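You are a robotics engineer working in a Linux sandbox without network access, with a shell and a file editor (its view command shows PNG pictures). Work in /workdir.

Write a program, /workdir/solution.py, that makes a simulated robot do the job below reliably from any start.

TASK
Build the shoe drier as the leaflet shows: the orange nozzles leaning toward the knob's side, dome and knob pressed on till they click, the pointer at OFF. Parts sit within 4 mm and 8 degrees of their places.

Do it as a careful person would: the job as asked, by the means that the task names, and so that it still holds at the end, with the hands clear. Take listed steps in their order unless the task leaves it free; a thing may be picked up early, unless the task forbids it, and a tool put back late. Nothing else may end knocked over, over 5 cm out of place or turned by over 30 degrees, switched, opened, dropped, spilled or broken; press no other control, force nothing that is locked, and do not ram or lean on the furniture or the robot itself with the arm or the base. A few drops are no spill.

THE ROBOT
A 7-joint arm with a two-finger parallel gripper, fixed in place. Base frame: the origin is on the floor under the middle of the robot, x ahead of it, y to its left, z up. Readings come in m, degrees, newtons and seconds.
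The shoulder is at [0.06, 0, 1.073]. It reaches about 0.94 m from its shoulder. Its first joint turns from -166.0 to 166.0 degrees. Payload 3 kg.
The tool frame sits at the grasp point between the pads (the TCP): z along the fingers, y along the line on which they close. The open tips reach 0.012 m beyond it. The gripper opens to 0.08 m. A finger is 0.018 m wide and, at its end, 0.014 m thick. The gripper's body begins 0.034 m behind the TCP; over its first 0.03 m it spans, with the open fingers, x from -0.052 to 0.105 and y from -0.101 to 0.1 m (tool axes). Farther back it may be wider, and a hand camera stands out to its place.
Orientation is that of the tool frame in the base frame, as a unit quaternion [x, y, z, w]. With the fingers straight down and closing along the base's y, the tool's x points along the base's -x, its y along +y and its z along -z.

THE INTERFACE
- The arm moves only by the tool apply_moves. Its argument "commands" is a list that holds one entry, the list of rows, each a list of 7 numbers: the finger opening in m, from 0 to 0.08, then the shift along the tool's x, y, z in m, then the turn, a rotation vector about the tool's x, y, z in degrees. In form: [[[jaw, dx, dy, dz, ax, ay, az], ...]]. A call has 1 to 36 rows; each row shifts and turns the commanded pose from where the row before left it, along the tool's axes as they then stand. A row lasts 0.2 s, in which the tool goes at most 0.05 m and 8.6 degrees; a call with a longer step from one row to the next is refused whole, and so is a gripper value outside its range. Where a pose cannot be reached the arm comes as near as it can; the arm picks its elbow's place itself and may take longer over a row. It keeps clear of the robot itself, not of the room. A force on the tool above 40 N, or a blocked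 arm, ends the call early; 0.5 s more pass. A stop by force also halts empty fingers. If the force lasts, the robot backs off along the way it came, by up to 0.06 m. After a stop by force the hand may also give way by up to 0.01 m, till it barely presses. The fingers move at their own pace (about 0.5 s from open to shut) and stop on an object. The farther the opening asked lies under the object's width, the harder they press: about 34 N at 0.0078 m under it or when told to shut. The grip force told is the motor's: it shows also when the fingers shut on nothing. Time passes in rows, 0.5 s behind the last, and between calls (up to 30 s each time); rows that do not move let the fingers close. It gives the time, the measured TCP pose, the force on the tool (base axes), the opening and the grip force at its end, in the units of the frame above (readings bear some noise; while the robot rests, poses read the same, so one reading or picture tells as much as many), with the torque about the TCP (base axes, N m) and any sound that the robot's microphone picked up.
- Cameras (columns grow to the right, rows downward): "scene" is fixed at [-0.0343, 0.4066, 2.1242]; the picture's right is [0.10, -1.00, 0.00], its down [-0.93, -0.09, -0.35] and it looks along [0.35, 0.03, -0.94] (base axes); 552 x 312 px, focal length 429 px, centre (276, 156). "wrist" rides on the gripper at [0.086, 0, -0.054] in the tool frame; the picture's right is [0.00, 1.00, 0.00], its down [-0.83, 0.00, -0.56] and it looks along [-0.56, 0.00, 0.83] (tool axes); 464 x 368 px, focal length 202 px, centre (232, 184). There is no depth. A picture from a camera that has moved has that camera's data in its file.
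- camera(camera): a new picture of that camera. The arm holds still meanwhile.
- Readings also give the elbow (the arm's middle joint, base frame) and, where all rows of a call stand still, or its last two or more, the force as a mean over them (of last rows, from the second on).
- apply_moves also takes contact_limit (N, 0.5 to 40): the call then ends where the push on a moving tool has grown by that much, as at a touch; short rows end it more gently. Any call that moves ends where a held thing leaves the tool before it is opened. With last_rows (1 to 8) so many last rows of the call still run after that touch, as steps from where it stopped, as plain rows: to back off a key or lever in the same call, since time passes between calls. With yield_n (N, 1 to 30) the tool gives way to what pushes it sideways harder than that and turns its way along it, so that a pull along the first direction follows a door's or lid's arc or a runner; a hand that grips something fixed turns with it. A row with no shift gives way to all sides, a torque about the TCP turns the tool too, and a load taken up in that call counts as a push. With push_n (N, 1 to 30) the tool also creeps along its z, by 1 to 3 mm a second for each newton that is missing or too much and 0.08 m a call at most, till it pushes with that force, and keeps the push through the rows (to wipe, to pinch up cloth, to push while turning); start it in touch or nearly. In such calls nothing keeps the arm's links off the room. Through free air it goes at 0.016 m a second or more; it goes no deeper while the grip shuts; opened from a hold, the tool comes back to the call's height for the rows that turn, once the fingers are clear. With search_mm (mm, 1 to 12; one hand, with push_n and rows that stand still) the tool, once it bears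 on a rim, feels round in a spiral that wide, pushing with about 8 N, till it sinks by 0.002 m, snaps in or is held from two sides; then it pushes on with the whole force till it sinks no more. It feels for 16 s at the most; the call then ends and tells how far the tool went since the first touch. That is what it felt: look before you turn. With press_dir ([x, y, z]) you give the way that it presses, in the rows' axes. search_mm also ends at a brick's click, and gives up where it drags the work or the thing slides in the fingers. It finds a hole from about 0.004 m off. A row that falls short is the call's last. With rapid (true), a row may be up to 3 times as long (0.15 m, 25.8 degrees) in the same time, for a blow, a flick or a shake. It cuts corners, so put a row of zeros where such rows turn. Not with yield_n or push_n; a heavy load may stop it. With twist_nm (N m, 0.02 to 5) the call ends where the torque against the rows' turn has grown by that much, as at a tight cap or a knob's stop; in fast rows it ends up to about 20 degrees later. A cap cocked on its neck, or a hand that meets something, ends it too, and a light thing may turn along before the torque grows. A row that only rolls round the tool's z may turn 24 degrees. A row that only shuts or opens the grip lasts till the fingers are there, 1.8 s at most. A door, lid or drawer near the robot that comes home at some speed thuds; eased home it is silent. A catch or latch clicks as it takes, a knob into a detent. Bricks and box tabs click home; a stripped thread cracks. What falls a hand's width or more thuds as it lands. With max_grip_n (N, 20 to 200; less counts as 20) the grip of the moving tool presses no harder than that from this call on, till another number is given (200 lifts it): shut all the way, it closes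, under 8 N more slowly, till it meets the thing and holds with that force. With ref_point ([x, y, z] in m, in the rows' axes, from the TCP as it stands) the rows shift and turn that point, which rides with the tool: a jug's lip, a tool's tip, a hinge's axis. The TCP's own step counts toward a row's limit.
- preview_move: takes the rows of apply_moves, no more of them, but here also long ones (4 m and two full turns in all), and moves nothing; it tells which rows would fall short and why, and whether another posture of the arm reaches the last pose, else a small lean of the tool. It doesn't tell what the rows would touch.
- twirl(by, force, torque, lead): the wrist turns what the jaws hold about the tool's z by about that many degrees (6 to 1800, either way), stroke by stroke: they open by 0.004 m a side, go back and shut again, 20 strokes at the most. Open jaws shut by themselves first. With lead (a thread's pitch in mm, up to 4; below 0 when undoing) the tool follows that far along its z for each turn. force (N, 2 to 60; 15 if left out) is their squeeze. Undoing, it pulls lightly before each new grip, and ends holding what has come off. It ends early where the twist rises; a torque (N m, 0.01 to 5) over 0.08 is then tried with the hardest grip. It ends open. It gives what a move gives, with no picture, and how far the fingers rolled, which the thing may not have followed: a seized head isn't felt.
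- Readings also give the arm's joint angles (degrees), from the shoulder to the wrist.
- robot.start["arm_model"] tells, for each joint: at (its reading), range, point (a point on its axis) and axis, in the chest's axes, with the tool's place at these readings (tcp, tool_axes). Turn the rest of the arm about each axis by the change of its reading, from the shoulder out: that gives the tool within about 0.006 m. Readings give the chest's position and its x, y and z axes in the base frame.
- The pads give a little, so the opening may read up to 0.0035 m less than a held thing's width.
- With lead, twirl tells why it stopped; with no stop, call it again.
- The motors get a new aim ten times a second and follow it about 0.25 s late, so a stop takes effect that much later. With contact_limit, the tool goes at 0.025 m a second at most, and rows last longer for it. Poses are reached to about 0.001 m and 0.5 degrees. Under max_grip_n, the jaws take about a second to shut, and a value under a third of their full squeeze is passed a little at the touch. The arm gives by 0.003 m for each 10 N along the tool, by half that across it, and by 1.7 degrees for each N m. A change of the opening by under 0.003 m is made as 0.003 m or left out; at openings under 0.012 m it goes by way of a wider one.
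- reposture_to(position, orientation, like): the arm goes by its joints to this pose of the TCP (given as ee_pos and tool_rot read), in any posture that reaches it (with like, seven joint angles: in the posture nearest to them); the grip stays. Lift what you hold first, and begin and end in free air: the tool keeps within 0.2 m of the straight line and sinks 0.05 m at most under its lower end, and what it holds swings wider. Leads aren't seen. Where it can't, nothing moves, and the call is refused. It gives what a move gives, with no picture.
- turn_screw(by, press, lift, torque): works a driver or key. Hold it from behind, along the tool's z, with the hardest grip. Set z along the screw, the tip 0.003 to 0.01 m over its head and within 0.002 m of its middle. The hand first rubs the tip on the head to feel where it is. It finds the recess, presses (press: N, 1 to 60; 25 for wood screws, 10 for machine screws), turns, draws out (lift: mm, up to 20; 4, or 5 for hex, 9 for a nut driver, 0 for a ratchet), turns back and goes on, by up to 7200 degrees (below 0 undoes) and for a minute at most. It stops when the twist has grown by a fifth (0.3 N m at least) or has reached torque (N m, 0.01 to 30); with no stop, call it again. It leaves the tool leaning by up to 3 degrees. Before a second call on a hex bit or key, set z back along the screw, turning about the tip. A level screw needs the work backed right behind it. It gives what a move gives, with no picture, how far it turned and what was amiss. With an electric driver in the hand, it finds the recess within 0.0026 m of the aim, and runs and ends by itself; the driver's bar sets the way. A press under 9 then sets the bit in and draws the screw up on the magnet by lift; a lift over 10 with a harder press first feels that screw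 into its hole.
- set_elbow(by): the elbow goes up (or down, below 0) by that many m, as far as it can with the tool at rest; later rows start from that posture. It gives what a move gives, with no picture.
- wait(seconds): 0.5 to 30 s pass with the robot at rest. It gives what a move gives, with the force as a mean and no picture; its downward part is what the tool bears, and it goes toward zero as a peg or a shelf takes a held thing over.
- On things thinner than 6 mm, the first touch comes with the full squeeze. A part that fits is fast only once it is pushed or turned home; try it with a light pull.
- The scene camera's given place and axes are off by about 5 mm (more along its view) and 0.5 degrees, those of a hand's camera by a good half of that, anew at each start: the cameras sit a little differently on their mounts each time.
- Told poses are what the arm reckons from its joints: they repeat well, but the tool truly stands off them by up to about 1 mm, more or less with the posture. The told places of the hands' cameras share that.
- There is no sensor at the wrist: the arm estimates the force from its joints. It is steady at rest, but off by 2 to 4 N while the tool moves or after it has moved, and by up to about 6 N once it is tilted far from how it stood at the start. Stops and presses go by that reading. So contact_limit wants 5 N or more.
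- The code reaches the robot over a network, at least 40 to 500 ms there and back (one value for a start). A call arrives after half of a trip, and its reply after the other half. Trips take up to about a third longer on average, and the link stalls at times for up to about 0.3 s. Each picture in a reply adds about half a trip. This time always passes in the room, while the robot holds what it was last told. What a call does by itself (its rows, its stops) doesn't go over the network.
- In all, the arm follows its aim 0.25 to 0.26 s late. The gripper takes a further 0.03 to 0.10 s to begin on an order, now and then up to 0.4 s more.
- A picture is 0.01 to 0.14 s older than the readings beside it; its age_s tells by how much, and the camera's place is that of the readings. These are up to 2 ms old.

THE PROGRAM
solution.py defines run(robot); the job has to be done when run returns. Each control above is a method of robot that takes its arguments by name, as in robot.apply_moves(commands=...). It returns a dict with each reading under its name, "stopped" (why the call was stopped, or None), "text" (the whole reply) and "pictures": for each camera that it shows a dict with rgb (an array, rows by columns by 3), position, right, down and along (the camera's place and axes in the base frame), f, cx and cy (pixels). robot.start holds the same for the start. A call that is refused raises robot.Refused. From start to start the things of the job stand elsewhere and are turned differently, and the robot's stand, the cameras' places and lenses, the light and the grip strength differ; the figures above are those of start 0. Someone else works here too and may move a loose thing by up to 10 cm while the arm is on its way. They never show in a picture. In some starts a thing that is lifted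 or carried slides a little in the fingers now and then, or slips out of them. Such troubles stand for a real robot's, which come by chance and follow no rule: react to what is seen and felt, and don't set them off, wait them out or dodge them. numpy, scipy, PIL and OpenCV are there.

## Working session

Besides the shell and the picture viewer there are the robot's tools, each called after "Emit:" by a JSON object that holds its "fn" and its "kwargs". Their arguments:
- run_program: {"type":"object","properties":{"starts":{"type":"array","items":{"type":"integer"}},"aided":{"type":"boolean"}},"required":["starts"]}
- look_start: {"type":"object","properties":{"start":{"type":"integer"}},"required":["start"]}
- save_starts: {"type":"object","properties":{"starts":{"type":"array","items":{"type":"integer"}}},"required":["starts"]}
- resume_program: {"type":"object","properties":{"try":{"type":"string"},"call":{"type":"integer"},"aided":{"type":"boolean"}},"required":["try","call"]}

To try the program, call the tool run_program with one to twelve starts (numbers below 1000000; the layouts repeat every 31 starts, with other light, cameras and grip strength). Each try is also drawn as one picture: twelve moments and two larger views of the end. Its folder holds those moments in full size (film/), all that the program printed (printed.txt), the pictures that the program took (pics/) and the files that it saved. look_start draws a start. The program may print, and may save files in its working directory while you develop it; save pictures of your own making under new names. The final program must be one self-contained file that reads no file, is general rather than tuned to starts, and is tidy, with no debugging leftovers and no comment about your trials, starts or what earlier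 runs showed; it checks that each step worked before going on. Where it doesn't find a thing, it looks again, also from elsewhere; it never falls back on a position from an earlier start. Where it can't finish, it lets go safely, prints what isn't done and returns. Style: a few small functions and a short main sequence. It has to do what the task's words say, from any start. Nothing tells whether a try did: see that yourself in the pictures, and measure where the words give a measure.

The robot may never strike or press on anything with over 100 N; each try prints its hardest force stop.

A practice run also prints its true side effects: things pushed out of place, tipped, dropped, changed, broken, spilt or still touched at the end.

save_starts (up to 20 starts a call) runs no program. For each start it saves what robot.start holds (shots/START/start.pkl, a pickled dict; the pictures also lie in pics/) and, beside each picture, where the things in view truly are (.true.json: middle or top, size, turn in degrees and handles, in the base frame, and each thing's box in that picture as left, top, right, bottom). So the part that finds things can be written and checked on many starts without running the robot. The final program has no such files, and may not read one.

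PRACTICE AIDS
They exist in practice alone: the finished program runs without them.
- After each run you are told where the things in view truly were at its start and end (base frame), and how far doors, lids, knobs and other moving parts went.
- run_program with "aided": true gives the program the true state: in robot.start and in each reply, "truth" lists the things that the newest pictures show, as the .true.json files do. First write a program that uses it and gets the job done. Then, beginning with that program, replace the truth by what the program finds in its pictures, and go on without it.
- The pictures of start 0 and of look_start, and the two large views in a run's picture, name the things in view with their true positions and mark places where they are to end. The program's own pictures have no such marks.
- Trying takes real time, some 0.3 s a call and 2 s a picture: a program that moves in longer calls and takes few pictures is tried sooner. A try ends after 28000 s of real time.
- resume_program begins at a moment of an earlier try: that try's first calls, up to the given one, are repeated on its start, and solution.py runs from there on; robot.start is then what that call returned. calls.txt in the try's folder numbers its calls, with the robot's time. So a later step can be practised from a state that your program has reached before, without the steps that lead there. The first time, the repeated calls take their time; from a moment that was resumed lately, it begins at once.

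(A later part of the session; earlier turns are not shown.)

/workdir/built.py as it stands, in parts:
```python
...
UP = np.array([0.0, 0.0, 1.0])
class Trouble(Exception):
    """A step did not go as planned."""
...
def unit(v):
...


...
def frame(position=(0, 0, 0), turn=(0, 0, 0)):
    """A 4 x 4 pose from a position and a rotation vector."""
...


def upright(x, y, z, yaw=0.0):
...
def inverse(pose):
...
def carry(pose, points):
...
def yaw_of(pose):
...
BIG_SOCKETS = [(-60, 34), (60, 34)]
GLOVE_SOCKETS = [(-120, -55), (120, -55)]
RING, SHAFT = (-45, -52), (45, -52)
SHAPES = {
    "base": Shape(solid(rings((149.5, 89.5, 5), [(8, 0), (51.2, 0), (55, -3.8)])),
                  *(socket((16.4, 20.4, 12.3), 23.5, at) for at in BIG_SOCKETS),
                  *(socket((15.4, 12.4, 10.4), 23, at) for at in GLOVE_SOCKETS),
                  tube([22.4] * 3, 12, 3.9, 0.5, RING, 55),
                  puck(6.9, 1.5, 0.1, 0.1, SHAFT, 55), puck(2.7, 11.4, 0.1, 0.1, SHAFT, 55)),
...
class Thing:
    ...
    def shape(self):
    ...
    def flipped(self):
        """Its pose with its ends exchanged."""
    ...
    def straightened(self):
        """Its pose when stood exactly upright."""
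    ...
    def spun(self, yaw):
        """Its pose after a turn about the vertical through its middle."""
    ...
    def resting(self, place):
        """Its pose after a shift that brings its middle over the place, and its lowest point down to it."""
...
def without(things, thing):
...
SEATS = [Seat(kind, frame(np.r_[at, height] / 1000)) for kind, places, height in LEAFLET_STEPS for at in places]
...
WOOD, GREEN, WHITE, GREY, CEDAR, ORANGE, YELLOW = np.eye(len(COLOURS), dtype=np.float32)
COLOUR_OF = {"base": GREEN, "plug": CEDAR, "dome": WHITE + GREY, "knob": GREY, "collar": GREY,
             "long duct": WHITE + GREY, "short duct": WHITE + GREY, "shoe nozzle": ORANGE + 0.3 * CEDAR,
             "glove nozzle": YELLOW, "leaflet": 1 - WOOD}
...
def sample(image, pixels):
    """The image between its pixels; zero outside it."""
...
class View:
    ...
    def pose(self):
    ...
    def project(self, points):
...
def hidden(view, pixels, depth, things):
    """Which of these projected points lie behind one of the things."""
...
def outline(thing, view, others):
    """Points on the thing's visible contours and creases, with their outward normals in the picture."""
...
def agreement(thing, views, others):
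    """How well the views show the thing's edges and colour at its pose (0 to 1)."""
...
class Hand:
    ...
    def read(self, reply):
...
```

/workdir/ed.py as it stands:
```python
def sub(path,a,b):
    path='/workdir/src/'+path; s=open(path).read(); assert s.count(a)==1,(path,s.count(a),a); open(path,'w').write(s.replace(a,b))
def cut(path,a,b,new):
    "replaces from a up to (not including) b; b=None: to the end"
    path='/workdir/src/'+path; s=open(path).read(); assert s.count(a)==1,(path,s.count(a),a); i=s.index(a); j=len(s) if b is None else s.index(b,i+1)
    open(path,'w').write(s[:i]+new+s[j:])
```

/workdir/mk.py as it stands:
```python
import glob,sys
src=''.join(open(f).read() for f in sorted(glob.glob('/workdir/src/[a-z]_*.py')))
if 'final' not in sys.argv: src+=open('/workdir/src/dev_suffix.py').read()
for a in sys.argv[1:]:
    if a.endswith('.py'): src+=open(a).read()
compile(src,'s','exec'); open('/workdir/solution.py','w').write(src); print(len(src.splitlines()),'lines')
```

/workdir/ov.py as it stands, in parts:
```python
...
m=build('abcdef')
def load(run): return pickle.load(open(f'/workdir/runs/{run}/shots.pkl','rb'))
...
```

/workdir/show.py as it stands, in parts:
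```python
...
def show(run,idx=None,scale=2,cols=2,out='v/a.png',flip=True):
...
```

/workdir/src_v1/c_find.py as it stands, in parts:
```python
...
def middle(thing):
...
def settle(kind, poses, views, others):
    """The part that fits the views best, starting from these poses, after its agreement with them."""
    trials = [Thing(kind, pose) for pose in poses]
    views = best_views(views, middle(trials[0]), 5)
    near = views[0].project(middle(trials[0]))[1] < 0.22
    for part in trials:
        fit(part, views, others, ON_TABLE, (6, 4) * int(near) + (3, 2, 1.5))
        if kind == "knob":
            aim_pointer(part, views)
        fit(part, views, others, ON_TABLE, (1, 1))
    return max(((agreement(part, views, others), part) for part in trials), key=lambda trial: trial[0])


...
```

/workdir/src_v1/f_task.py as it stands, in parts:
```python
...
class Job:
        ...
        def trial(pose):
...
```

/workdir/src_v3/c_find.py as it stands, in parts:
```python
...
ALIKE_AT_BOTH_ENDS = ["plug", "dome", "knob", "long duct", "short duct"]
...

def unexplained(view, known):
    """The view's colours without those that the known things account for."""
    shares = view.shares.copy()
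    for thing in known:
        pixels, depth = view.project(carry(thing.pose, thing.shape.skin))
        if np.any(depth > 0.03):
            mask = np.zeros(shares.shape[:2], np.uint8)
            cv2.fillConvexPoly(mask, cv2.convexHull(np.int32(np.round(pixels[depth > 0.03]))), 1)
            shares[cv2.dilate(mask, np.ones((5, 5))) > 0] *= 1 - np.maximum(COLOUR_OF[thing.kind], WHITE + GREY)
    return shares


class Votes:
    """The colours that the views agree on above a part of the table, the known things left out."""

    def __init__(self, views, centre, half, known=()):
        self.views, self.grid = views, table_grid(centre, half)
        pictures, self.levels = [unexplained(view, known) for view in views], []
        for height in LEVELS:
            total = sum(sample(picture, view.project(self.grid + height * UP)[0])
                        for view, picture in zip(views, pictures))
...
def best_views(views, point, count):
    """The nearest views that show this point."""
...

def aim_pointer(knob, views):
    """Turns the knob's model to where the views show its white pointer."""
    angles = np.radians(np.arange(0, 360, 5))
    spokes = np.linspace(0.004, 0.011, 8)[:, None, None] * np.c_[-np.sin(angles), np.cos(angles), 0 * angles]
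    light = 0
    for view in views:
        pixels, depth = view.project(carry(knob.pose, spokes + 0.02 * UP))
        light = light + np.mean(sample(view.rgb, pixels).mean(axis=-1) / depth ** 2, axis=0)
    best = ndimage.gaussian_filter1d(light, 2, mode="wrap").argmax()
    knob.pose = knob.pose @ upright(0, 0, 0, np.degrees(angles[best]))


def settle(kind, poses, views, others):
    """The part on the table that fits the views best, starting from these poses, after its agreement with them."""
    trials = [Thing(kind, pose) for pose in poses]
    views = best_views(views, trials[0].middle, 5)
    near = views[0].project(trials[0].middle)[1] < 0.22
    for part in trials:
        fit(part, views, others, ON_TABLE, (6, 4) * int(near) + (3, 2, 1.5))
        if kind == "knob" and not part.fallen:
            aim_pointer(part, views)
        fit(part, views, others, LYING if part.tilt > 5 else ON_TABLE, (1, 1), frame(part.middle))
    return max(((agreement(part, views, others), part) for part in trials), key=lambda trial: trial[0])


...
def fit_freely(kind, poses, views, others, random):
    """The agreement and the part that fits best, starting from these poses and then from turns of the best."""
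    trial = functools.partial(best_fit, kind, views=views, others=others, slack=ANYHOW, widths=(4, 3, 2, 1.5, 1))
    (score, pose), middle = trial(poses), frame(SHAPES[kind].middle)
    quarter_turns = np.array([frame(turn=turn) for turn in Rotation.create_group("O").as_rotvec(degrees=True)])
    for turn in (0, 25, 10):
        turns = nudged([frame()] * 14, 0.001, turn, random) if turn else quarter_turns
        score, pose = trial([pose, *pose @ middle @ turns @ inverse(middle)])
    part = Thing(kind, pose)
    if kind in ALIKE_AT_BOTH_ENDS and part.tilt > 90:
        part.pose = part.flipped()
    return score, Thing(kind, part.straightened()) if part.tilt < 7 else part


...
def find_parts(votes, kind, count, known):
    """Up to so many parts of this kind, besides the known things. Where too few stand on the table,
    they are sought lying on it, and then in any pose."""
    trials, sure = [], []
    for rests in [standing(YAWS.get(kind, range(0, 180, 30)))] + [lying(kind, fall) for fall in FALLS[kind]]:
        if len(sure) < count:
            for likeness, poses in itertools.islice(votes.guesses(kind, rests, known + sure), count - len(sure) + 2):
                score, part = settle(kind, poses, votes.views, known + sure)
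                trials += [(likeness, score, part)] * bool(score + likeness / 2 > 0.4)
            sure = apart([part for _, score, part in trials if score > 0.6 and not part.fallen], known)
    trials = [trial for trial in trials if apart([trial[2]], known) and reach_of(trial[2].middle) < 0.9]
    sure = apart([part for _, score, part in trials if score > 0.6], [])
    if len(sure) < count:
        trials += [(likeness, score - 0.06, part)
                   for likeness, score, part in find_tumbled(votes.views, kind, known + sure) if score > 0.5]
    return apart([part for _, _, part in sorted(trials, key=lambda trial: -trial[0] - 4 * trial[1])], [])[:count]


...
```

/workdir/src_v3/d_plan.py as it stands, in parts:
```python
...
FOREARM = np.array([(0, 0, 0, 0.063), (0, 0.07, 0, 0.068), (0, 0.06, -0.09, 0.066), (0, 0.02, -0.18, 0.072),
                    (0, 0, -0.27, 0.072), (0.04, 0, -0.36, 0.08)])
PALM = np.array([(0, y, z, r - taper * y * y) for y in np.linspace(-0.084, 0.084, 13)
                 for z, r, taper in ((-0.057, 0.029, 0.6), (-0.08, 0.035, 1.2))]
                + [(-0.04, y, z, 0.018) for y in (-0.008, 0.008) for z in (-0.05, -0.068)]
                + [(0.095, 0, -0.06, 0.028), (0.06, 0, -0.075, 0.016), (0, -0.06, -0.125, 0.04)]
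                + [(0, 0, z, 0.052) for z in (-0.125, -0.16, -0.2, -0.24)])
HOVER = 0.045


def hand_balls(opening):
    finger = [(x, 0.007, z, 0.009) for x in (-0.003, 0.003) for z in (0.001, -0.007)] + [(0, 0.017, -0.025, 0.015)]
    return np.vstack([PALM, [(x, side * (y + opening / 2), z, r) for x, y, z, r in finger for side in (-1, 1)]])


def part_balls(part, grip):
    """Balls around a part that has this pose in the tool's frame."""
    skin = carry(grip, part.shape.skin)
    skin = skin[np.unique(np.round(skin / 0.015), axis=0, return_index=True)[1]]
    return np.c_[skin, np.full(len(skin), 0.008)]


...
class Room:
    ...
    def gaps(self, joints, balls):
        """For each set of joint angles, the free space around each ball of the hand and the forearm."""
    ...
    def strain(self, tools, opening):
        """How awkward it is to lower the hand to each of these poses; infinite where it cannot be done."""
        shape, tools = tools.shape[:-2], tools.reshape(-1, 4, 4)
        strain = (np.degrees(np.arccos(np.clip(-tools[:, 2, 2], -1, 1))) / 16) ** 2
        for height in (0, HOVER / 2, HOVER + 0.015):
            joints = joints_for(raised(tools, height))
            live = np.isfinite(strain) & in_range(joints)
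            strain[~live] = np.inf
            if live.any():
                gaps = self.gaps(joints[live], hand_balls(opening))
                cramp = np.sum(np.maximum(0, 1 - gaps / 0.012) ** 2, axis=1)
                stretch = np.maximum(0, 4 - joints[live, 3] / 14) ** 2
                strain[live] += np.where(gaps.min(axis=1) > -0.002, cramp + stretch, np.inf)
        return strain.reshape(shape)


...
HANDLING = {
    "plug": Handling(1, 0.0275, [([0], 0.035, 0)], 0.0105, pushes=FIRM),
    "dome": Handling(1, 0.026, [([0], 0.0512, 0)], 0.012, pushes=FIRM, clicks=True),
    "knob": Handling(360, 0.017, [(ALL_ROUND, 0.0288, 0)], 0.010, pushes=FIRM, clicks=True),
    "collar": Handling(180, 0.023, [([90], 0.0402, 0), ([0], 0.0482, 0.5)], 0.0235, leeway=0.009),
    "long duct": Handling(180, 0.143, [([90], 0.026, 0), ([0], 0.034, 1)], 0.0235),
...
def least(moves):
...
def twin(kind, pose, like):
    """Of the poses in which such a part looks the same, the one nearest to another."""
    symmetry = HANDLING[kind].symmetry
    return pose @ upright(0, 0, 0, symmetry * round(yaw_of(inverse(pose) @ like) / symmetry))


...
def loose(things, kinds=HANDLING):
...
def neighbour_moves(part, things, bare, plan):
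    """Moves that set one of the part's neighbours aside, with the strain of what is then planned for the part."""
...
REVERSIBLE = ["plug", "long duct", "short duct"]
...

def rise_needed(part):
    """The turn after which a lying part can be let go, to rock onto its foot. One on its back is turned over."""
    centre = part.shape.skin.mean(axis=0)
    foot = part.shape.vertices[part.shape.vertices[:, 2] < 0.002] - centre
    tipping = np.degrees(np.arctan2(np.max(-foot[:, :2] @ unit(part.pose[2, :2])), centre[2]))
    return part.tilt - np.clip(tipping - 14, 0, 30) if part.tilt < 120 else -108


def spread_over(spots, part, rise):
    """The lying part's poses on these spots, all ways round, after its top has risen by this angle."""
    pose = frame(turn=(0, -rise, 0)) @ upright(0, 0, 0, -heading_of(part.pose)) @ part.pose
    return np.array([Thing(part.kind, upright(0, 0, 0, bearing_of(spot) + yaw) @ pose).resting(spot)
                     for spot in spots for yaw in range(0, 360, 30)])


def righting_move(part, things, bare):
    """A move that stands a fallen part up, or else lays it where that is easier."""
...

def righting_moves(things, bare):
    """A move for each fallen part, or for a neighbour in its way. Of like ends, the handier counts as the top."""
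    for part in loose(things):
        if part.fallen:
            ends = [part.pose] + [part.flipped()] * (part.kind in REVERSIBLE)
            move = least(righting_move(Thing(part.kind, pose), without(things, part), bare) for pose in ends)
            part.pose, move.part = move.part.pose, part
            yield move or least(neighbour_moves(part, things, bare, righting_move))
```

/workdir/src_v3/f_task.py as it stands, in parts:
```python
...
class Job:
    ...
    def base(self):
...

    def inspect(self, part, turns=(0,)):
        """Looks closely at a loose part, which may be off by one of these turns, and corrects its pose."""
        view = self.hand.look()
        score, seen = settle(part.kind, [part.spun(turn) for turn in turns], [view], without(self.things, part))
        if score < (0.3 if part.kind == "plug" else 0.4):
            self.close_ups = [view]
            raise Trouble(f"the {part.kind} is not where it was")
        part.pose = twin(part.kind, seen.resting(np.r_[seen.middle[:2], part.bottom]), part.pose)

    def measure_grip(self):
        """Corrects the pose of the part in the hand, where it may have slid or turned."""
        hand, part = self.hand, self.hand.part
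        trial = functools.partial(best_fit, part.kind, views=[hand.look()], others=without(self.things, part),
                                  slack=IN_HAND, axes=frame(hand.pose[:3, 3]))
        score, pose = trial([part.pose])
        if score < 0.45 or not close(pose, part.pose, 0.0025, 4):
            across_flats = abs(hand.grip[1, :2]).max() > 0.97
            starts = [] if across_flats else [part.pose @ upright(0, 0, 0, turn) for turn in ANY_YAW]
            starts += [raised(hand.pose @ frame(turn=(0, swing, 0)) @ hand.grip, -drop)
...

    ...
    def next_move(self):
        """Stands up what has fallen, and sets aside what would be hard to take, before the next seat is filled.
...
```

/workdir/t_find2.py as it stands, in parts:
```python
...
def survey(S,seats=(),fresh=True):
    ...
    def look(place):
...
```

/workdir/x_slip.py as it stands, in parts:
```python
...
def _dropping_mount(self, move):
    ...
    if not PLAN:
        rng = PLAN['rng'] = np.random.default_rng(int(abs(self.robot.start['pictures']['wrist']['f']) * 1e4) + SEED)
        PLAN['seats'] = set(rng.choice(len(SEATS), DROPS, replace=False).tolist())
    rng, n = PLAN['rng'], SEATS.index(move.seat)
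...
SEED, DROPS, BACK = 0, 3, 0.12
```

```bash
cd /workdir && export OMP_NUM_THREADS=1 OPENBLAS_NUM_THREADS=1 && python - <<'EOF'
from ed import *
sub('d_plan.py','''                + [(0, 0, z, 0.052) for z in (-0.125, -0.16, -0.2, -0.24)])
''','''                + [(0, 0, z, 0.052) for z in (-0.125, -0.16, -0.2, -0.24)])
CORNER = 0.005  # the radius of the balls that fill out the corners of the fingers and of the palm
''')
cut('d_plan.py','def hand_balls(','def part_balls(','''def hand_balls(opening):
    y = opening / 2
    half = [(x, y + 0.007, z, 0.009) for x in (-0.003, 0.003) for z in (0.001, -0.007)] + [(0, y + 0.017, -0.025, 0.015)]
    half += [(x, y + across, 0.0075, CORNER) for x in (-0.006, 0.006) for across in (0.003, 0.011)]
    half += [(x, across, -0.039, CORNER) for x in (-0.016, 0.016) for across in (0.06, 0.072, 0.084, 0.096)]
    return np.vstack([PALM, half, np.multiply(half, (1, -1, 1, 1))])


''')
sub('d_plan.py','''                gaps = self.gaps(joints[live], hand_balls(opening))
                cramp = np.sum(np.maximum(0, 1 - gaps / 0.012) ** 2, axis=1)
''','''                gaps = self.gaps(joints[live], balls)
                cramp = np.maximum(0, 1 - gaps / 0.012) ** 2 @ np.where(radii > CORNER, 1, 0.1)
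''')
sub('d_plan.py','''        shape, tools = tools.shape[:-2], tools.reshape(-1, 4, 4)
''','''        shape, tools, balls = tools.shape[:-2], tools.reshape(-1, 4, 4), hand_balls(opening)
        radii = np.r_[balls[:, 3], FOREARM[:, 3]]
''')
sub('d_plan.py','gaps.min(axis=1) > -0.002, cramp','gaps.min(axis=1) > 0, cramp')
EOF
python t_plan2.py > v/plan_after.txt; diff v/plan_before.txt v/plan_after.txt | grep '^>' | sed -E 's/ t[0-9]+$//' | cut -c1-200
```

```text
> 0 n15 [short duct 2 w18] [short duct 4/21 w24] short duct:6 glove nozzle:4
> 1 n15 [short duct 12/33 w25] short duct:3
> 2 n15 [long duct 12 w26] [collar 10/30 w50] [short duct 6 w24] short duct:6 glove nozzle:3
> 3 n15 knob:4/27 [collar 6/12 w50] [long duct 7/33 w26] [short duct 4/21 w24]
> 4 n15 [long duct 6/33 w26]
> 5 n15 [shoe nozzle 4/27 w34] [short duct 11/45 w18] long duct:3/-18
> 6 n15 [short duct 6/24 w18] long duct:4/22
> 7 n15
> 8 n15 [long duct 6/-24 w34]
> 9 n15
> 10 n15
> 11 n15 [long duct 8/24 w36] [short duct 2 w18]
> 12 n15 [collar 11/33 w50]
> 13 n15 collar:3 short duct:7 glove nozzle:5
> 14 n15 collar:5/18 long duct:3/18 shoe nozzle:3/22
> 15 n15 [short duct 4 w18]
> 16 n15
> 17 n15
> 18 n15 long duct:4/22
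> 19 n15 [shoe nozzle 6/24 w34]
> 20 n15
> 21 n15 [short duct 2 w18]
> 22 n14 [knob 6/30 w29]
> 23 n14 [long duct 4 w26] [short duct 3 w18] short duct:5 short duct:4 glove nozzle:6 glove nozzle:5
> 24 n14 collar:5/22
> 25 n14 [long duct 8/33 w34]
> 26 n14 [short duct 2 w18]
> 27 n14 [knob 7/30 w29] [short duct 11/36 w25]
> 28 n14
> 29 n14 [long duct 17/48 w36]
> 30 n14
```

```bash
cd /workdir && export OMP_NUM_THREADS=1 OPENBLAS_NUM_THREADS=1 && python - <<'EOF'
from ed import *
cut('c_find.py','def unexplained(','class Votes','''def patches(thing):
    """Points of the thing's convex pieces, each with the colours that it may show."""
    skin = thing.shape.skin
    if thing.kind != "base":
        return [(skin, np.maximum(COLOUR_OF[thing.kind], WHITE + GREY))]
    return [(skin, GREEN)] + [(skin[np.linalg.norm(skin * 1000 - (*at, 67), axis=1) < 27], WHITE + GREY)
                              for at in (*BIG_SOCKETS, *GLOVE_SOCKETS, RING, SHAFT)]


def unexplained(view, known):
    """The view's colours without those that the known things account for."""
    shares = view.shares.copy()
    for thing in known:
        for points, colours in patches(thing):
            pixels, depth = view.project(carry(thing.pose, points))
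            if np.any(depth > 0.03):
                mask = np.zeros(shares.shape[:2], np.uint8)
                cv2.fillConvexPoly(mask, cv2.convexHull(np.int32(np.round(pixels[depth > 0.03]))), 1)
                shares[cv2.dilate(mask, np.ones((5, 5))) > 0] *= 1 - colours
    return shares


''')
sub('c_find.py','''np.linalg.norm(skin * 1000 - (*at, 67), axis=1) < 27], WHITE + GREY)
                              for at in (*BIG_SOCKETS, *GLOVE_SOCKETS, RING, SHAFT)]''','''(np.linalg.norm(skin[:, :2] * 1000 - at, axis=1) < radius) & (skin[:, 2] > 0.054)], WHITE + GREY)
                              for places, radius in ((BIG_SOCKETS + [RING], 24), (GLOVE_SOCKETS, 18), ([SHAFT], 8)) for at in places]''')
cut('c_find.py','def aim_pointer(','def settle(','''def find_pointer(pose, views, others):
    """How clearly the views show the white pointer on a knob's top (below zero: a plain face), and the pose
    that is turned to it."""
    angles = np.radians(np.arange(0, 360, 5))
    spokes = np.linspace(0.005, 0.011, 7)[:, None, None] * np.c_[-np.sin(angles), np.cos(angles), 0 * angles]
    spokes, light, sight = carry(pose, spokes + 0.02 * UP), np.zeros(len(angles)), 0
    for view in views:
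        pixels, depth = view.project(spokes)
        weight = max(0, unit(view.pose[:3, 3] - spokes[0, 0]) @ pose[:3, 2] - 0.3) * (0.3 / depth.mean()) ** 2
        rim = pixels[-1, ::6]
        if sample(view.usable, rim).min() > 0.9 and not hidden(view, rim, depth[-1, ::6], others).any():
            light, sight = light + weight * np.log(sample(view.rgb, pixels).mean(axis=(0, 2)) + 8), sight + weight
    light = ndimage.gaussian_filter1d(light - np.median(light), 2, mode="wrap")
    return light.max() - 0.25 * sight, pose @ upright(0, 0, 0, np.degrees(angles[light.argmax()]) * bool(sight))


''')
sub('c_find.py','''        if kind == "knob" and not part.fallen:
            aim_pointer(part, views)
''','''        if kind == "knob":
            ends = [find_pointer(pose, views, others) for pose in (part.pose, part.flipped())]
            part.pose = max(ends, key=lambda end: end[0])[1]
''')
sub('c_find.py','''    if kind in ALIKE_AT_BOTH_ENDS and part.tilt > 90:
        part.pose = part.flipped()
    return score, Thing(kind, part.straightened()) if part.tilt < 7 else part
''','''    if kind in ALIKE_AT_BOTH_ENDS and part.tilt > 90:
        part.pose = part.flipped()
    return settle(kind, [part.straightened() if part.tilt < 7 else part.pose], views, others)
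''')
sub('c_find.py','''    (score, pose), middle = trial(poses), frame(SHAPES[kind].middle)''','''    pose, middle = trial(poses)[1], frame(SHAPES[kind].middle)''')
sub('c_find.py','''        score, pose = trial([pose, *pose @ middle @ turns @ inverse(middle)])''','''        pose = trial([pose, *pose @ middle @ turns @ inverse(middle)])[1]''')
EOF
cat > t_x.py <<'EOF'
from t_find2 import *
fp=m.find_pointer
def one(arg):
    run,_,first=arg.partition(':'); S=load(run); seats=[m.SEATS[s] for k,p,s,h in S[int(first)]['things'] if s is not None]; S=S[int(first):][:9]
    job,V,tr=survey(S,seats,False); t=[t for t in tr if t['name']=='timer knob'][0]; out=f'{arg} true {t["centre"]} {t["tilt"]} {t["yaw"]}'
    for k in job.things:
        if k.kind=='knob':
            vs=m.best_views(V,k.middle,5); O=m.without(job.things,k)
            out+=f' found {np.round(k.middle,3)} tilt {k.tilt:.0f} yaw {m.yaw_of(k.pose):.0f} a{m.agreement(k,vs,O):.2f} ends {fp(k.pose,vs,O)[0]:.2f} {fp(k.flipped(),vs,O)[0]:.2f}'
    return out+f' n{len(job.things)}'
import multiprocessing as mp
with mp.Pool(2) as p:
    for l in p.imap(one,sys.argv[1:]): print(l,flush=True)
EOF
python t_x.py 023_start1:32 023_start1:41 023_start3:32 023_start3:42 023_start5:32 023_start5:42 023_start8:45 023_start22:54 023_start6:32 020_start20:34
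```

```text
023_start1:32 true [0.522, 0.464, 0.81] 90 17.0 found [0.523 0.462 0.81 ] tilt 90 yaw 20 a0.62 ends 0.01 0.00 n15
023_start1:41 true [0.522, 0.464, 0.81] 90 17.0 found [0.523 0.462 0.81 ] tilt 90 yaw 19 a0.57 ends 0.03 0.00 n15
023_start3:32 true [0.408, 0.476, 0.805] 0 130.0 found [0.409 0.475 0.804] tilt 0 yaw 130 a0.81 ends 1.59 0.00 n15
023_start3:42 true [0.408, 0.476, 0.805] 0 130.0 found [0.409 0.475 0.803] tilt 0 yaw 130 a0.82 ends 1.47 0.00 n15
023_start5:32 true [0.326, 0.495, 0.75] 180 35.0 found [0.326 0.497 0.75 ] tilt 180 yaw -4 a0.61 ends 0.00 -0.07 n14
023_start5:42 true [0.326, 0.495, 0.75] 180 35.0 found [0.326 0.497 0.75 ] tilt 180 yaw -0 a0.59 ends 0.00 -0.07 n14
023_start8:45 true [0.418, 0.217, 0.75] 180 -22.0 found [0.418 0.215 0.75 ] tilt 180 yaw 7 a0.73 ends 0.00 -0.43 n15
023_start22:54 true [0.313, 0.481, 0.75] 180 -138.0 found [0.313 0.481 0.75 ] tilt 180 yaw -16 a0.71 ends 0.00 -0.27 n15
023_start6:32 true [0.315, 0.349, 0.75] 0 22.0 found [0.317 0.35  0.75 ] tilt 0 yaw 23 a0.84 ends 0.70 0.00 n15
020_start20:34 true [0.406, 0.241, 0.755] 90 26.0 found [0.406 0.242 0.755] tilt 89 yaw 26 a0.78 ends 0.01 -0.01 n14
```

```bash
cd /workdir && export OMP_NUM_THREADS=1 OPENBLAS_NUM_THREADS=1 && python - <<'EOF'
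from ed import *
cut('c_find.py','def patches(','def unexplained(','''def patches(thing):
    """Points of the thing's convex pieces, each with the colours that it may show."""
    skin = thing.shape.skin
    if thing.kind != "base":
        return [(skin, np.maximum(COLOUR_OF[thing.kind], WHITE + GREY))]
    top = skin[skin[:, 2] > 0.054]
    return [(skin, GREEN)] + [(top[np.linalg.norm(top[:, :2] * 1000 - at, axis=1) < radius], WHITE + GREY)
                              for places, radius in ((BIG_SOCKETS + [RING], 24), (GLOVE_SOCKETS, 18), ([SHAFT], 8))
                              for at in places]


''')
cut('d_plan.py','def rise_needed(','def spread_over(','''def rise_needed(part):
    """The turn after which a lying part can be let go, to rock onto its foot. One that lies on its back
    is turned over first, and one that stands on its head is tipped onto its side."""
    if part.tilt > 120:
        return 68 if part.tilt > 165 else -108
    centre = part.shape.skin.mean(axis=0)
    foot = part.shape.vertices[part.shape.vertices[:, 2] < 0.002] - centre
    tipping = np.degrees(np.arctan2(np.max(-foot[:, :2] @ unit(part.pose[2, :2])), centre[2]))
    return part.tilt - np.clip(tipping - 14, 0, 30)


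''')
cut('d_plan.py','def righting_moves(',None,'''def righting_moves(things, bare):
    """A move for each fallen part, or for a neighbour in its way. Of poses that look alike, the handiest counts."""
    for part in loose(things):
        if part.fallen:
            poses = [part.pose] + [part.flipped()] * (part.kind in REVERSIBLE)
            if part.tilt > 165:
                poses = [upright(*part.pose[:3, 3], yaw) @ frame(turn=(0, 179.5, 0)) for yaw in range(0, 360, 30)]
            move = least(righting_move(Thing(part.kind, pose), without(things, part), bare) for pose in poses)
            part.pose, move.part = move.part.pose, part
            yield move or least(neighbour_moves(part, things, bare, righting_move))
''')
sub('d_plan.py','''    symmetry = HANDLING[kind].symmetry
    return pose''','''    symmetry = 1 if kind == "knob" and pose[2, 2] < 0.7 else HANDLING[kind].symmetry
    return pose''')
cut('f_task.py','    def inspect(','    def measure_grip(','''    def inspect(self, part, turns=(0,)):
        """Looks closely at a loose part, which may be off by one of these turns, and corrects its pose.
        Where a neighbour hides it, the pose from the survey stands."""
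        view, others = self.hand.look(), without(self.things, part)
        if len(outline(part, view, others)[0]) < 50:
            return
        score, seen = settle(part.kind, [part.spun(turn) for turn in turns], [view], others)
        if score < (0.3 if part.kind == "plug" else 0.4):
            self.close_ups = [view]
            raise Trouble(f"the {part.kind} is not where it was")
        part.pose = twin(part.kind, seen.resting(np.r_[seen.middle[:2], part.bottom]), part.pose)

''')
sub('c_find.py','''                trials += [(likeness, score, part)] * bool(score + likeness / 2 > 0.4)''','''                if score + likeness / 2 > 0.4 and (score > 0.42 or not part.fallen):
                    trials.append((likeness, score, part))''')
s=open('x_slip.py').read()
s=s.replace("int(abs(self.robot.start['pictures']['wrist']['f']) * 1e4) + SEED","int(abs(self.base.pose[0, 3]) * 1e7) + SEED")
s=s.replace("set(rng.choice(len(SEATS), DROPS, replace=False).tolist())","set(rng.choice(len(SEATS), DROPS, replace=False, p=np.array(WEIGHTS) / sum(WEIGHTS)).tolist())")
s+="WEIGHTS = [0.3, 3, 2, 1, 1, 1, 1, 1, 1, 1, 1, 1, 1]\n"
open('x_slip.py','w').write(s)
EOF
cat t_fall.py; cat > t_x.py <<'EOF'
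from t_find2 import *
def one(arg):
    run,_,first=arg.partition(':'); S=load(run); seats=[m.SEATS[s] for k,p,s,h in S[int(first)]['things'] if s is not None]; S=S[int(first):][:9]
    job,V,tr=survey(S,seats,False); job.clearings=0; t0=time.time()
    try: mv=job.next_move()
    except m.Trouble as e: return f'{arg} {e}'
    lean=lambda t: round(float(np.degrees(np.arcsin(t[2,0]))))
    return f'{arg} {mv.part.kind} strain {mv.strain:.1f} leans {lean(mv.part.pose@mv.take)} {lean(mv.goal@mv.leave)} goal tilt {m.Thing("knob",mv.goal).tilt:.0f} t{time.time()-t0:.0f}'
import multiprocessing as mp
with mp.Pool(2) as p:
    for l in p.imap(one,sys.argv[1:]): print(l,flush=True)
EOF
python t_x.py 023_start1:32 023_start3:32 023_start5:32 023_start8:45 023_start22:54 020_start20:34
```

```text
"""random falls: can the planner stand the part up?"""
from t_plan2 import *
def fall(l,seed,kinds):
    rng=np.random.default_rng(seed*31+l); T=layout(l); bare=bare_of(T)
    kind=kinds[rng.integers(len(kinds))]; seats=[s for s in m.SEATS if s.kind==kind]; seat=seats[rng.integers(len(seats))]
    for s in m.SEATS[:m.SEATS.index(seat)]:
        p=m.loose(T,[s.kind])[0]; p.pose,p.seat=T[0].pose@s.place,s
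    p=m.loose(T,[kind]); p=p[rng.integers(len(p))]; n=rng.integers(len(m.FALLS[kind])); room=m.Room(T,p); at=p.pose[:3,3].copy(); L=p.shape.vertices[:,2].max()
    while 1:
        rest=m.lying(kind,m.FALLS[kind][n])[rng.integers(36)]
        p.pose=m.frame(at+np.r_[rng.normal(0,.03,2),0]+rest[:3,2]*(1,1,0)*(L/2+.01))@rest
        if room.tree.query(m.carry(p.pose,p.shape.skin))[0].min()>.004 and not any(m.covers(t,p.middle,0) for t in T if t is not p): return T,p,bare,n
def one(a):
    T,p,bare,n=fall(*a); t0=time.time(); h=FakeHand(); line=f'{a[0]},{a[1]} {p.kind}/{n} r{m.reach_of(p.middle):.2f}:'
    for _ in range(4):
        mv=m.least(m.righting_moves(T,bare))
        if not mv: return line+' STUCK'
        tk,lv=p.pose@mv.take,mv.goal@mv.leave
        line+=f' [s{mv.strain:.0f} z{mv.take[2,3]*1000:.0f} w{mv.width*1000:.0f} lean {-np.degrees(np.arcsin(tk[2,0])):.0f}>{-np.degrees(np.arcsin(lv[2,0])):.0f} roll {np.degrees(np.arcsin(tk[2,1])):.0f}>{np.degrees(np.arcsin(lv[2,1])):.0f} tilt {np.degrees(np.arccos(min(1,mv.goal[2,2]))):.0f}]'
        h.width=h.opening=mv.opening; h.go(m.raised(tk,m.HOVER),T); h.hold(p,m.raised(p.pose,m.HOVER)); h.width=mv.width; h.opening=0
        h.go(m.raised(lv,m.HOVER),T); h.part=None; p.pose=mv.goal; line+=h.notes; h.notes=''
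        if 100<np.degrees(np.arccos(min(1,p.pose[2,2])))<120: p.pose=m.Thing(p.kind,m.upright(0,0,0,m.heading_of(p.pose)+90)@m.frame(turn=(68,0,0))).resting(np.r_[p.middle[:2],m.TABLE])
        if not p.fallen:
            p.pose=m.upright(*p.pose[:2,3],m.TABLE,m.yaw_of(p.pose)); h.width=h.opening=mv.opening; h.go(m.raised(p.pose@mv.leave,.1),T) if 0 else 0
            return line+f' OK t{time.time()-t0:.0f}'
    return line+' LOOP'
if __name__=='__main__':
    import multiprocessing as mp
    kinds=sys.argv[1].split(',')
    with mp.Pool(2) as p:
        for l in p.imap(one,[(l,s,kinds) for s in range(int(sys.argv[2])) for l in range(0,31,int(sys.argv[3]))]): print(l,flush=True)
023_start1:32 knob strain 24.9 leans 0 0 goal tilt 90 t5
023_start3:32 knob strain 0.8 leans 0 0 goal tilt 0 t1
023_start5:32 shoe nozzle strain 41.4 leans 27 27 goal tilt 0 t91
023_start8:45 knob strain 11.5 leans 40 -28 goal tilt 111 t55
023_start22:54 knob strain 11.4 leans -25 43 goal tilt 111 t79
020_start20:34 plug strain 8.4 leans -25 34 goal tilt 30 t91
```

```bash
cd /workdir && sed -i 's/frame(turn=(0, 179.5, 0)) for yaw in range(0, 360, 30)/frame(turn=(0, 179.5, 0)) for yaw in range(0, 360, 45)/' src/d_plan.py && python mk.py x_slip.py && rm -rf src_v3 && cp -r src src_v3
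```

```text
1664 lines
```

Emit:
{"fn": "run_program", "kwargs": {"starts": [7,9,10,13,14,15], "aided": true}}

```text
start 7: the program ran to its end; ended at 1133 s after 456 calls; force stops 0; side effects: none; picture: runs/024_start7/film.png
truly, at the start (base frame, m): drier base middle [0.474, 0.423, 0.779], turned -38.0 degrees; cedar plug middle [0.248, 0.36, 0.755], turned 175.0 degrees; drip collar middle [0.271, 0.593, 0.751], turned -40.0 degrees; long air duct middle [0.366, 0.688, 0.82], turned 65.0 degrees; shoe nozzle middle [0.572, 0.198, 0.771], turned -71.0 degrees; short air duct middle [0.671, 0.472, 0.79], turned -20.0 degrees; glove nozzle middle [0.402, 0.205, 0.775], turned -66.0 degrees; drip collar middle [0.174, 0.739, 0.751], turned -60.0 degrees; long air duct middle [0.301, 0.735, 0.82], turned 45.0 degrees; shoe nozzle middle [0.71, 0.216, 0.771], turned -150.0 degrees; short air duct middle [0.62, 0.261, 0.79], turned -47.0 degrees; glove nozzle middle [0.625, 0.143, 0.775], turned -170.0 degrees; vent dome middle [0.177, 0.492, 0.758], turned -57.0 degrees; timer knob middle [0.363, 0.267, 0.75], turned 82.0 degrees
truly, at the end (base frame, m): drier base middle [0.474, 0.423, 0.779], turned -38.0 degrees; drip collar middle [0.271, 0.593, 0.751], turned -40.0 degrees; long air duct middle [0.366, 0.688, 0.82], turned 65.0 degrees; shoe nozzle middle [0.572, 0.198, 0.771], turned -71.0 degrees; short air duct middle [0.671, 0.472, 0.79], turned -20.0 degrees; glove nozzle middle [0.402, 0.205, 0.775], turned -66.0 degrees; drip collar middle [0.174, 0.739, 0.751], turned -60.0 degrees; long air duct middle [0.301, 0.735, 0.82], turned 45.0 degrees; shoe nozzle middle [0.71, 0.216, 0.771], turned -150.0 degrees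; short air duct middle [0.62, 0.261, 0.79], turned -47.0 degrees; glove nozzle middle [0.625, 0.143, 0.775], turned -170.0 degrees; vent dome middle [0.406, 0.409, 0.814], turned 54.0 degrees
Trouble: forced drop of the knob
Trouble: no knob was found that can be taken
Trouble: no knob was found that can be taken
Trouble: no knob was found that can be taken
Trouble: no knob was found that can be taken
Trouble: no knob was found that can be taken
Trouble: the knob has moved
Trouble: no knob was found that can be taken
Trouble: the knob is not where it was
Trouble: no knob was found that can be taken
Trouble: the knob is not where it was
Trouble: no knob was found that can be taken
Not mounted: knob, collar, collar, long duct, long duct, shoe nozzle, shoe nozzle, short duct, short duct, glove nozzle, glove nozzle

start 9: the program ran to its end; ended at 615 s after 349 calls; force stops 0; side effects: none; picture: runs/024_start9/film.png
truly, at the start (base frame, m): drier base middle [0.428, 0.435, 0.779], turned -37.0 degrees; cedar plug middle [0.284, 0.36, 0.755], turned 28.0 degrees; drip collar middle [0.425, 0.711, 0.751], turned -14.0 degrees; long air duct middle [0.272, 0.726, 0.82], turned 118.0 degrees; shoe nozzle middle [0.572, 0.282, 0.771], turned -68.0 degrees; short air duct middle [0.662, 0.348, 0.79], turned -19.0 degrees; glove nozzle middle [0.527, 0.162, 0.775], turned 36.0 degrees; drip collar middle [0.022, 0.653, 0.751], turned -70.0 degrees; long air duct middle [0.195, 0.618, 0.82], turned 70.0 degrees; shoe nozzle middle [0.814, 0.276, 0.771], turned 134.0 degrees; short air duct middle [0.679, 0.278, 0.79], turned -8.0 degrees; glove nozzle middle [0.646, 0.14, 0.775], turned -153.0 degrees; vent dome middle [0.135, 0.55, 0.758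], turned 101.0 degrees; timer knob middle [0.389, 0.237, 0.75], turned -26.0 degrees
truly, at the end (base frame, m): drier base middle [0.429, 0.435, 0.779], turned -37.0 degrees; drip collar middle [0.453, 0.668, 0.751], turned -127.0 degrees; long air duct middle [0.272, 0.726, 0.82], turned 118.0 degrees; shoe nozzle middle [0.572, 0.282, 0.771], turned -68.0 degrees; short air duct middle [0.662, 0.348, 0.79], turned -19.0 degrees; glove nozzle middle [0.527, 0.162, 0.775], turned 36.0 degrees; drip collar middle [0.401, 0.499, 0.806], turned -37.0 degrees; long air duct middle [0.195, 0.618, 0.82], turned 70.0 degrees; shoe nozzle middle [0.814, 0.276, 0.771], turned 134.0 degrees; short air duct middle [0.679, 0.278, 0.79], turned -8.0 degrees; glove nozzle middle [0.646, 0.14, 0.775], turned -153.0 degrees; vent dome middle [0.361, 0.42, 0.814], turned 53.0 degrees; timer knob middle [0.434, 0.367, 0.807], turned -37.0 degrees; shoe drier leaflet middle [0.664, 0.753, 0.873], turned -47.0 degrees
Trouble: forced drop of the knob
Trouble: the fingers met something on their way to the knob
Trouble: the fingers met something on their way to the knob
Trouble: the fingers met something on their way to the knob
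Trouble: forced drop of the collar
moves, key=lambda move: move.strain, default=Move())
  File "solution.py", line 1144, in <genexpr>
    move = least(righting_move(Thing(part.kind, pose), without(things, part), bare) for pose in poses)
                 ~~~~~~~~~~~~~^^^^^^^^^^^^^^^^^^^^^^^^^^^^^^^^^^^^^^^^^^^^^^^^^^^^^
  File "solution.py", line 1126, in righting_move
    poses, widths, drawbacks = lying_grips(part)
                               ~~~~~~~~~~~^^^^^^
  File "solution.py", line 1094, in lying_grips
    for height, shift, bend in WAISTS[part.kind]:
                               ~~~~~~^^^^^^^^^^^
KeyError: 'collar'

start 10: the program ran to its end; ended at 1485 s after 637 calls; force stops 0; side effects: none; picture: runs/024_start10/film.png
truly, at the start (base frame, m): drier base middle [0.502, 0.481, 0.779], turned 116.0 degrees; cedar plug middle [0.269, 0.345, 0.755], turned 70.0 degrees; drip collar middle [0.096, 0.6, 0.751], turned -134.0 degrees; long air duct middle [0.412, 0.711, 0.82], turned -149.0 degrees; shoe nozzle middle [0.616, 0.271, 0.771], turned 14.0 degrees; short air duct middle [0.733, 0.389, 0.79], turned -41.0 degrees; glove nozzle middle [0.578, 0.215, 0.775], turned -37.0 degrees; drip collar middle [0.299, 0.629, 0.751], turned -115.0 degrees; long air duct middle [0.165, 0.692, 0.82], turned 88.0 degrees; shoe nozzle middle [0.699, 0.102, 0.771], turned -175.0 degrees; short air duct middle [0.737, 0.192, 0.79], turned -57.0 degrees; glove nozzle middle [0.617, 0.146, 0.775], turned -27.0 degrees; vent dome middle [0.226, 0.526, 0.758], turned 60.0 degrees; timer knob middle [0.402, 0.285, 0.75], turned 11.0 degrees
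truly, at the end (base frame, m): drier base middle [0.504, 0.465, 0.779], turned 118.0 degrees; drip collar middle [0.445, 0.502, 0.806], turned -61.0 degrees; long air duct middle [0.446, 0.502, 0.875], turned -61.0 degrees; shoe nozzle middle [0.512, 0.401, 0.964], turned 117.0 degrees; short air duct middle [0.733, 0.389, 0.79], turned -41.0 degrees; glove nozzle middle [0.578, 0.215, 0.775], turned -37.0 degrees; drip collar middle [0.502, 0.396, 0.806], turned -62.0 degrees; long air duct middle [0.502, 0.396, 0.875], turned 118.0 degrees; shoe nozzle middle [0.513, 0.478, 0.821], turned 126.0 degrees; short air duct middle [0.737, 0.192, 0.79], turned -57.0 degrees; glove nozzle middle [0.617, 0.146, 0.775], turned -27.0 degrees; vent dome middle [0.571, 0.449, 0.814], turned 120.0 degrees; timer knob middle [0.529, 0.529, 0.807], turned 119.0 degrees
Trouble: forced drop of the dome
Trouble: the dome is not where it was
Trouble: forced drop of the long duct
Trouble: the long duct is not where it was
Trouble: the long duct is not where it was
Trouble: the base is not where it was
Trouble: the long duct is not where it was
Trouble: forced drop of the shoe nozzle
Trouble: no shoe nozzle was found that can be taken
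Trouble: no shoe nozzle was found that can be taken
Trouble: no shoe nozzle was found that can be taken
Trouble: no shoe nozzle was found that can be taken
Not mounted: shoe nozzle, short duct, short duct, glove nozzle, glove nozzle

start 13: the program ran to its end; ended at 1687 s after 721 calls; force stops 0; side effects: none; picture: runs/024_start13/film.png
truly, at the start (base frame, m): drier base middle [0.553, 0.526, 0.779], turned 33.0 degrees; cedar plug middle [0.381, 0.374, 0.755], turned -99.0 degrees; drip collar middle [0.417, 0.718, 0.751], turned -46.0 degrees; long air duct middle [0.344, 0.428, 0.82], turned -168.0 degrees; shoe nozzle middle [0.676, 0.328, 0.771], turned 161.0 degrees; short air duct middle [0.698, 0.41, 0.79], turned -43.0 degrees; glove nozzle middle [0.58, 0.226, 0.775], turned -55.0 degrees; drip collar middle [0.178, 0.68, 0.751], turned 36.0 degrees; long air duct middle [0.344, 0.801, 0.82], turned -47.0 degrees; shoe nozzle middle [0.748, 0.228, 0.771], turned 73.0 degrees; short air duct middle [0.744, 0.384, 0.79], turned -47.0 degrees; glove nozzle middle [0.522, 0.193, 0.775], turned -167.0 degrees; vent dome middle [0.215, 0.553, 0.758], turned 109.0 degrees; timer knob middle [0.463, 0.313, 0.75], turned 49.0 degrees
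truly, at the end (base frame, m): drier base middle [0.553, 0.526, 0.779], turned 33.0 degrees; drip collar middle [0.415, 0.72, 0.751], turned -45.0 degrees; long air duct middle [0.344, 0.428, 0.82], turned -168.0 degrees; shoe nozzle middle [0.692, 0.315, 0.771], turned 179.0 degrees; short air duct middle [0.698, 0.41, 0.79], turned -43.0 degrees; glove nozzle middle [0.58, 0.226, 0.775], turned -55.0 degrees; drip collar middle [0.484, 0.523, 0.806], turned 33.0 degrees; long air duct middle [0.344, 0.801, 0.82], turned -47.0 degrees; shoe nozzle middle [0.748, 0.228, 0.771], turned 73.0 degrees; short air duct middle [0.744, 0.384, 0.79], turned -47.0 degrees; glove nozzle middle [0.522, 0.193, 0.775], turned -167.0 degrees; vent dome middle [0.544, 0.458, 0.814], turned -72.0 degrees; timer knob middle [0.619, 0.507, 0.807], turned 34.0 degrees
Trouble: forced drop of the knob
Trouble: the base is not where it was
Trouble: the base is not where it was
Trouble: the base is not where it was
Trouble: the base is not where it was
Trouble: the base is not where it was
Trouble: the base is not where it was
Trouble: the base is not where it was
Trouble: the base is not where it was
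Trouble: the base is not where it was
Trouble: the base is not where it was
Trouble: the base is not where it was
Not mounted: collar, long duct, long duct, shoe nozzle, shoe nozzle, short duct, short duct, glove nozzle, glove nozzle

start 14: the program ran to its end; ended at 4124 s after 1590 calls; force stops 0; side effects: none; picture: runs/024_start14/film.png
truly, at the start (base frame, m): drier base middle [0.447, 0.503, 0.779], turned -44.0 degrees; cedar plug middle [0.345, 0.413, 0.755], turned -102.0 degrees; drip collar middle [0.212, 0.665, 0.751], turned -167.0 degrees; long air duct middle [0.577, 0.558, 0.82], turned 34.0 degrees; shoe nozzle middle [0.633, 0.318, 0.771], turned -160.0 degrees; short air duct middle [0.692, 0.347, 0.79], turned -46.0 degrees; glove nozzle middle [0.547, 0.304, 0.775], turned 169.0 degrees; drip collar middle [0.382, 0.772, 0.751], turned 119.0 degrees; long air duct middle [0.252, 0.826, 0.82], turned -139.0 degrees; shoe nozzle middle [0.686, 0.205, 0.771], turned -159.0 degrees; short air duct middle [0.759, 0.384, 0.79], turned -6.0 degrees; glove nozzle middle [0.615, 0.061, 0.775], turned 142.0 degrees; vent dome middle [0.257, 0.493, 0.758], turned -48.0 degrees; timer knob middle [0.507, 0.258, 0.75], turned 40.0 degrees
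truly, at the end (base frame, m): drier base middle [0.447, 0.503, 0.779], turned -45.0 degrees; cedar plug middle [0.379, 0.498, 0.81], turned -180.0 degrees; drip collar middle [0.212, 0.665, 0.751], turned -167.0 degrees; long air duct middle [0.577, 0.558, 0.82], turned 34.0 degrees; shoe nozzle middle [0.633, 0.318, 0.771], turned -160.0 degrees; short air duct middle [0.692, 0.347, 0.79], turned -46.0 degrees; glove nozzle middle [0.547, 0.304, 0.775], turned 169.0 degrees; drip collar middle [0.382, 0.772, 0.751], turned 119.0 degrees; long air duct middle [0.252, 0.826, 0.82], turned -139.0 degrees; shoe nozzle middle [0.686, 0.205, 0.771], turned -159.0 degrees; short air duct middle [0.759, 0.384, 0.79], turned -6.0 degrees; glove nozzle middle [0.615, 0.061, 0.775], turned 142.0 degrees; vent dome middle [0.244, 0.484, 0.758], turned -70.0 degrees; timer knob middle [0.507, 0.258, 0.75], turned 40.0 degrees
Trouble: forced drop of the dome
Trouble: the dome does not go home
Trouble: the dome does not go home
Trouble: the dome does not go home
Trouble: the dome does not go home
Trouble: the dome does not go home
Trouble: the dome does not go home
Trouble: the dome does not go home
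Trouble: the dome does not go home
Trouble: the dome does not go home
Trouble: the dome does not go home
Trouble: the dome does not go home
Not mounted: dome, knob, collar, collar, long duct, long duct, shoe nozzle, shoe nozzle, short duct, short duct, glove nozzle, glove nozzle

start 15: the program ran to its end; ended at 1074 s after 464 calls; force stops 0; side effects: none; picture: runs/024_start15/film.png
truly, at the start (base frame, m): drier base middle [0.234, 0.574, 0.779], turned -3.0 degrees; cedar plug middle [0.134, 0.436, 0.755], turned 101.0 degrees; drip collar middle [-0.175, 0.676, 0.751], turned 9.0 degrees; long air duct middle [-0.022, 0.773, 0.82], turned 3.0 degrees; shoe nozzle middle [0.468, 0.587, 0.771], turned 62.0 degrees; short air duct middle [0.494, 0.677, 0.79], turned -30.0 degrees; glove nozzle middle [0.46, 0.481, 0.775], turned -3.0 degrees; drip collar middle [-0.004, 0.549, 0.751], turned -3.0 degrees; long air duct middle [0.258, 0.729, 0.82], turned -173.0 degrees; shoe nozzle middle [0.6, 0.567, 0.771], turned 139.0 degrees; short air duct middle [0.555, 0.664, 0.79], turned -8.0 degrees; glove nozzle middle [0.527, 0.476, 0.775], turned 105.0 degrees; vent dome middle [0.047, 0.42, 0.758], turned -102.0 degrees; timer knob middle [0.313, 0.395, 0.75], turned 67.0 degrees
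truly, at the end (base frame, m): drier base middle [0.263, 0.584, 0.779], turned -3.0 degrees; drip collar middle [-0.175, 0.676, 0.751], turned 9.0 degrees; long air duct middle [-0.022, 0.773, 0.82], turned 3.0 degrees; shoe nozzle middle [0.468, 0.587, 0.771], turned 62.0 degrees; short air duct middle [0.494, 0.677, 0.79], turned -30.0 degrees; glove nozzle middle [0.46, 0.481, 0.775], turned -3.0 degrees; drip collar middle [-0.004, 0.549, 0.751], turned -3.0 degrees; long air duct middle [0.258, 0.729, 0.82], turned -173.0 degrees; shoe nozzle middle [0.6, 0.567, 0.771], turned 139.0 degrees; short air duct middle [0.555, 0.664, 0.79], turned -8.0 degrees; glove nozzle middle [0.527, 0.476, 0.775], turned 105.0 degrees; vent dome middle [0.215, 0.534, 0.814], turned 137.0 degrees; timer knob middle [0.256, 0.517, 0.805], turned -139.0 degrees
Trouble: the base is not where it was
Trouble: forced drop of the knob
Trouble: no knob was found that can be taken
Trouble: no knob was found that can be taken
Trouble: no knob was found that can be taken
Trouble: no knob was found that can be taken
Trouble: no knob was found that can be taken
Trouble: no knob was found that can be taken
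Trouble: no knob was found that can be taken
Trouble: no knob was found that can be taken
Trouble: no knob was found that can be taken
Trouble: no knob was found that can be taken
Not mounted: knob, collar, collar, long duct, long duct, shoe nozzle, shoe nozzle, short duct, short duct, glove nozzle, glove nozzle
```

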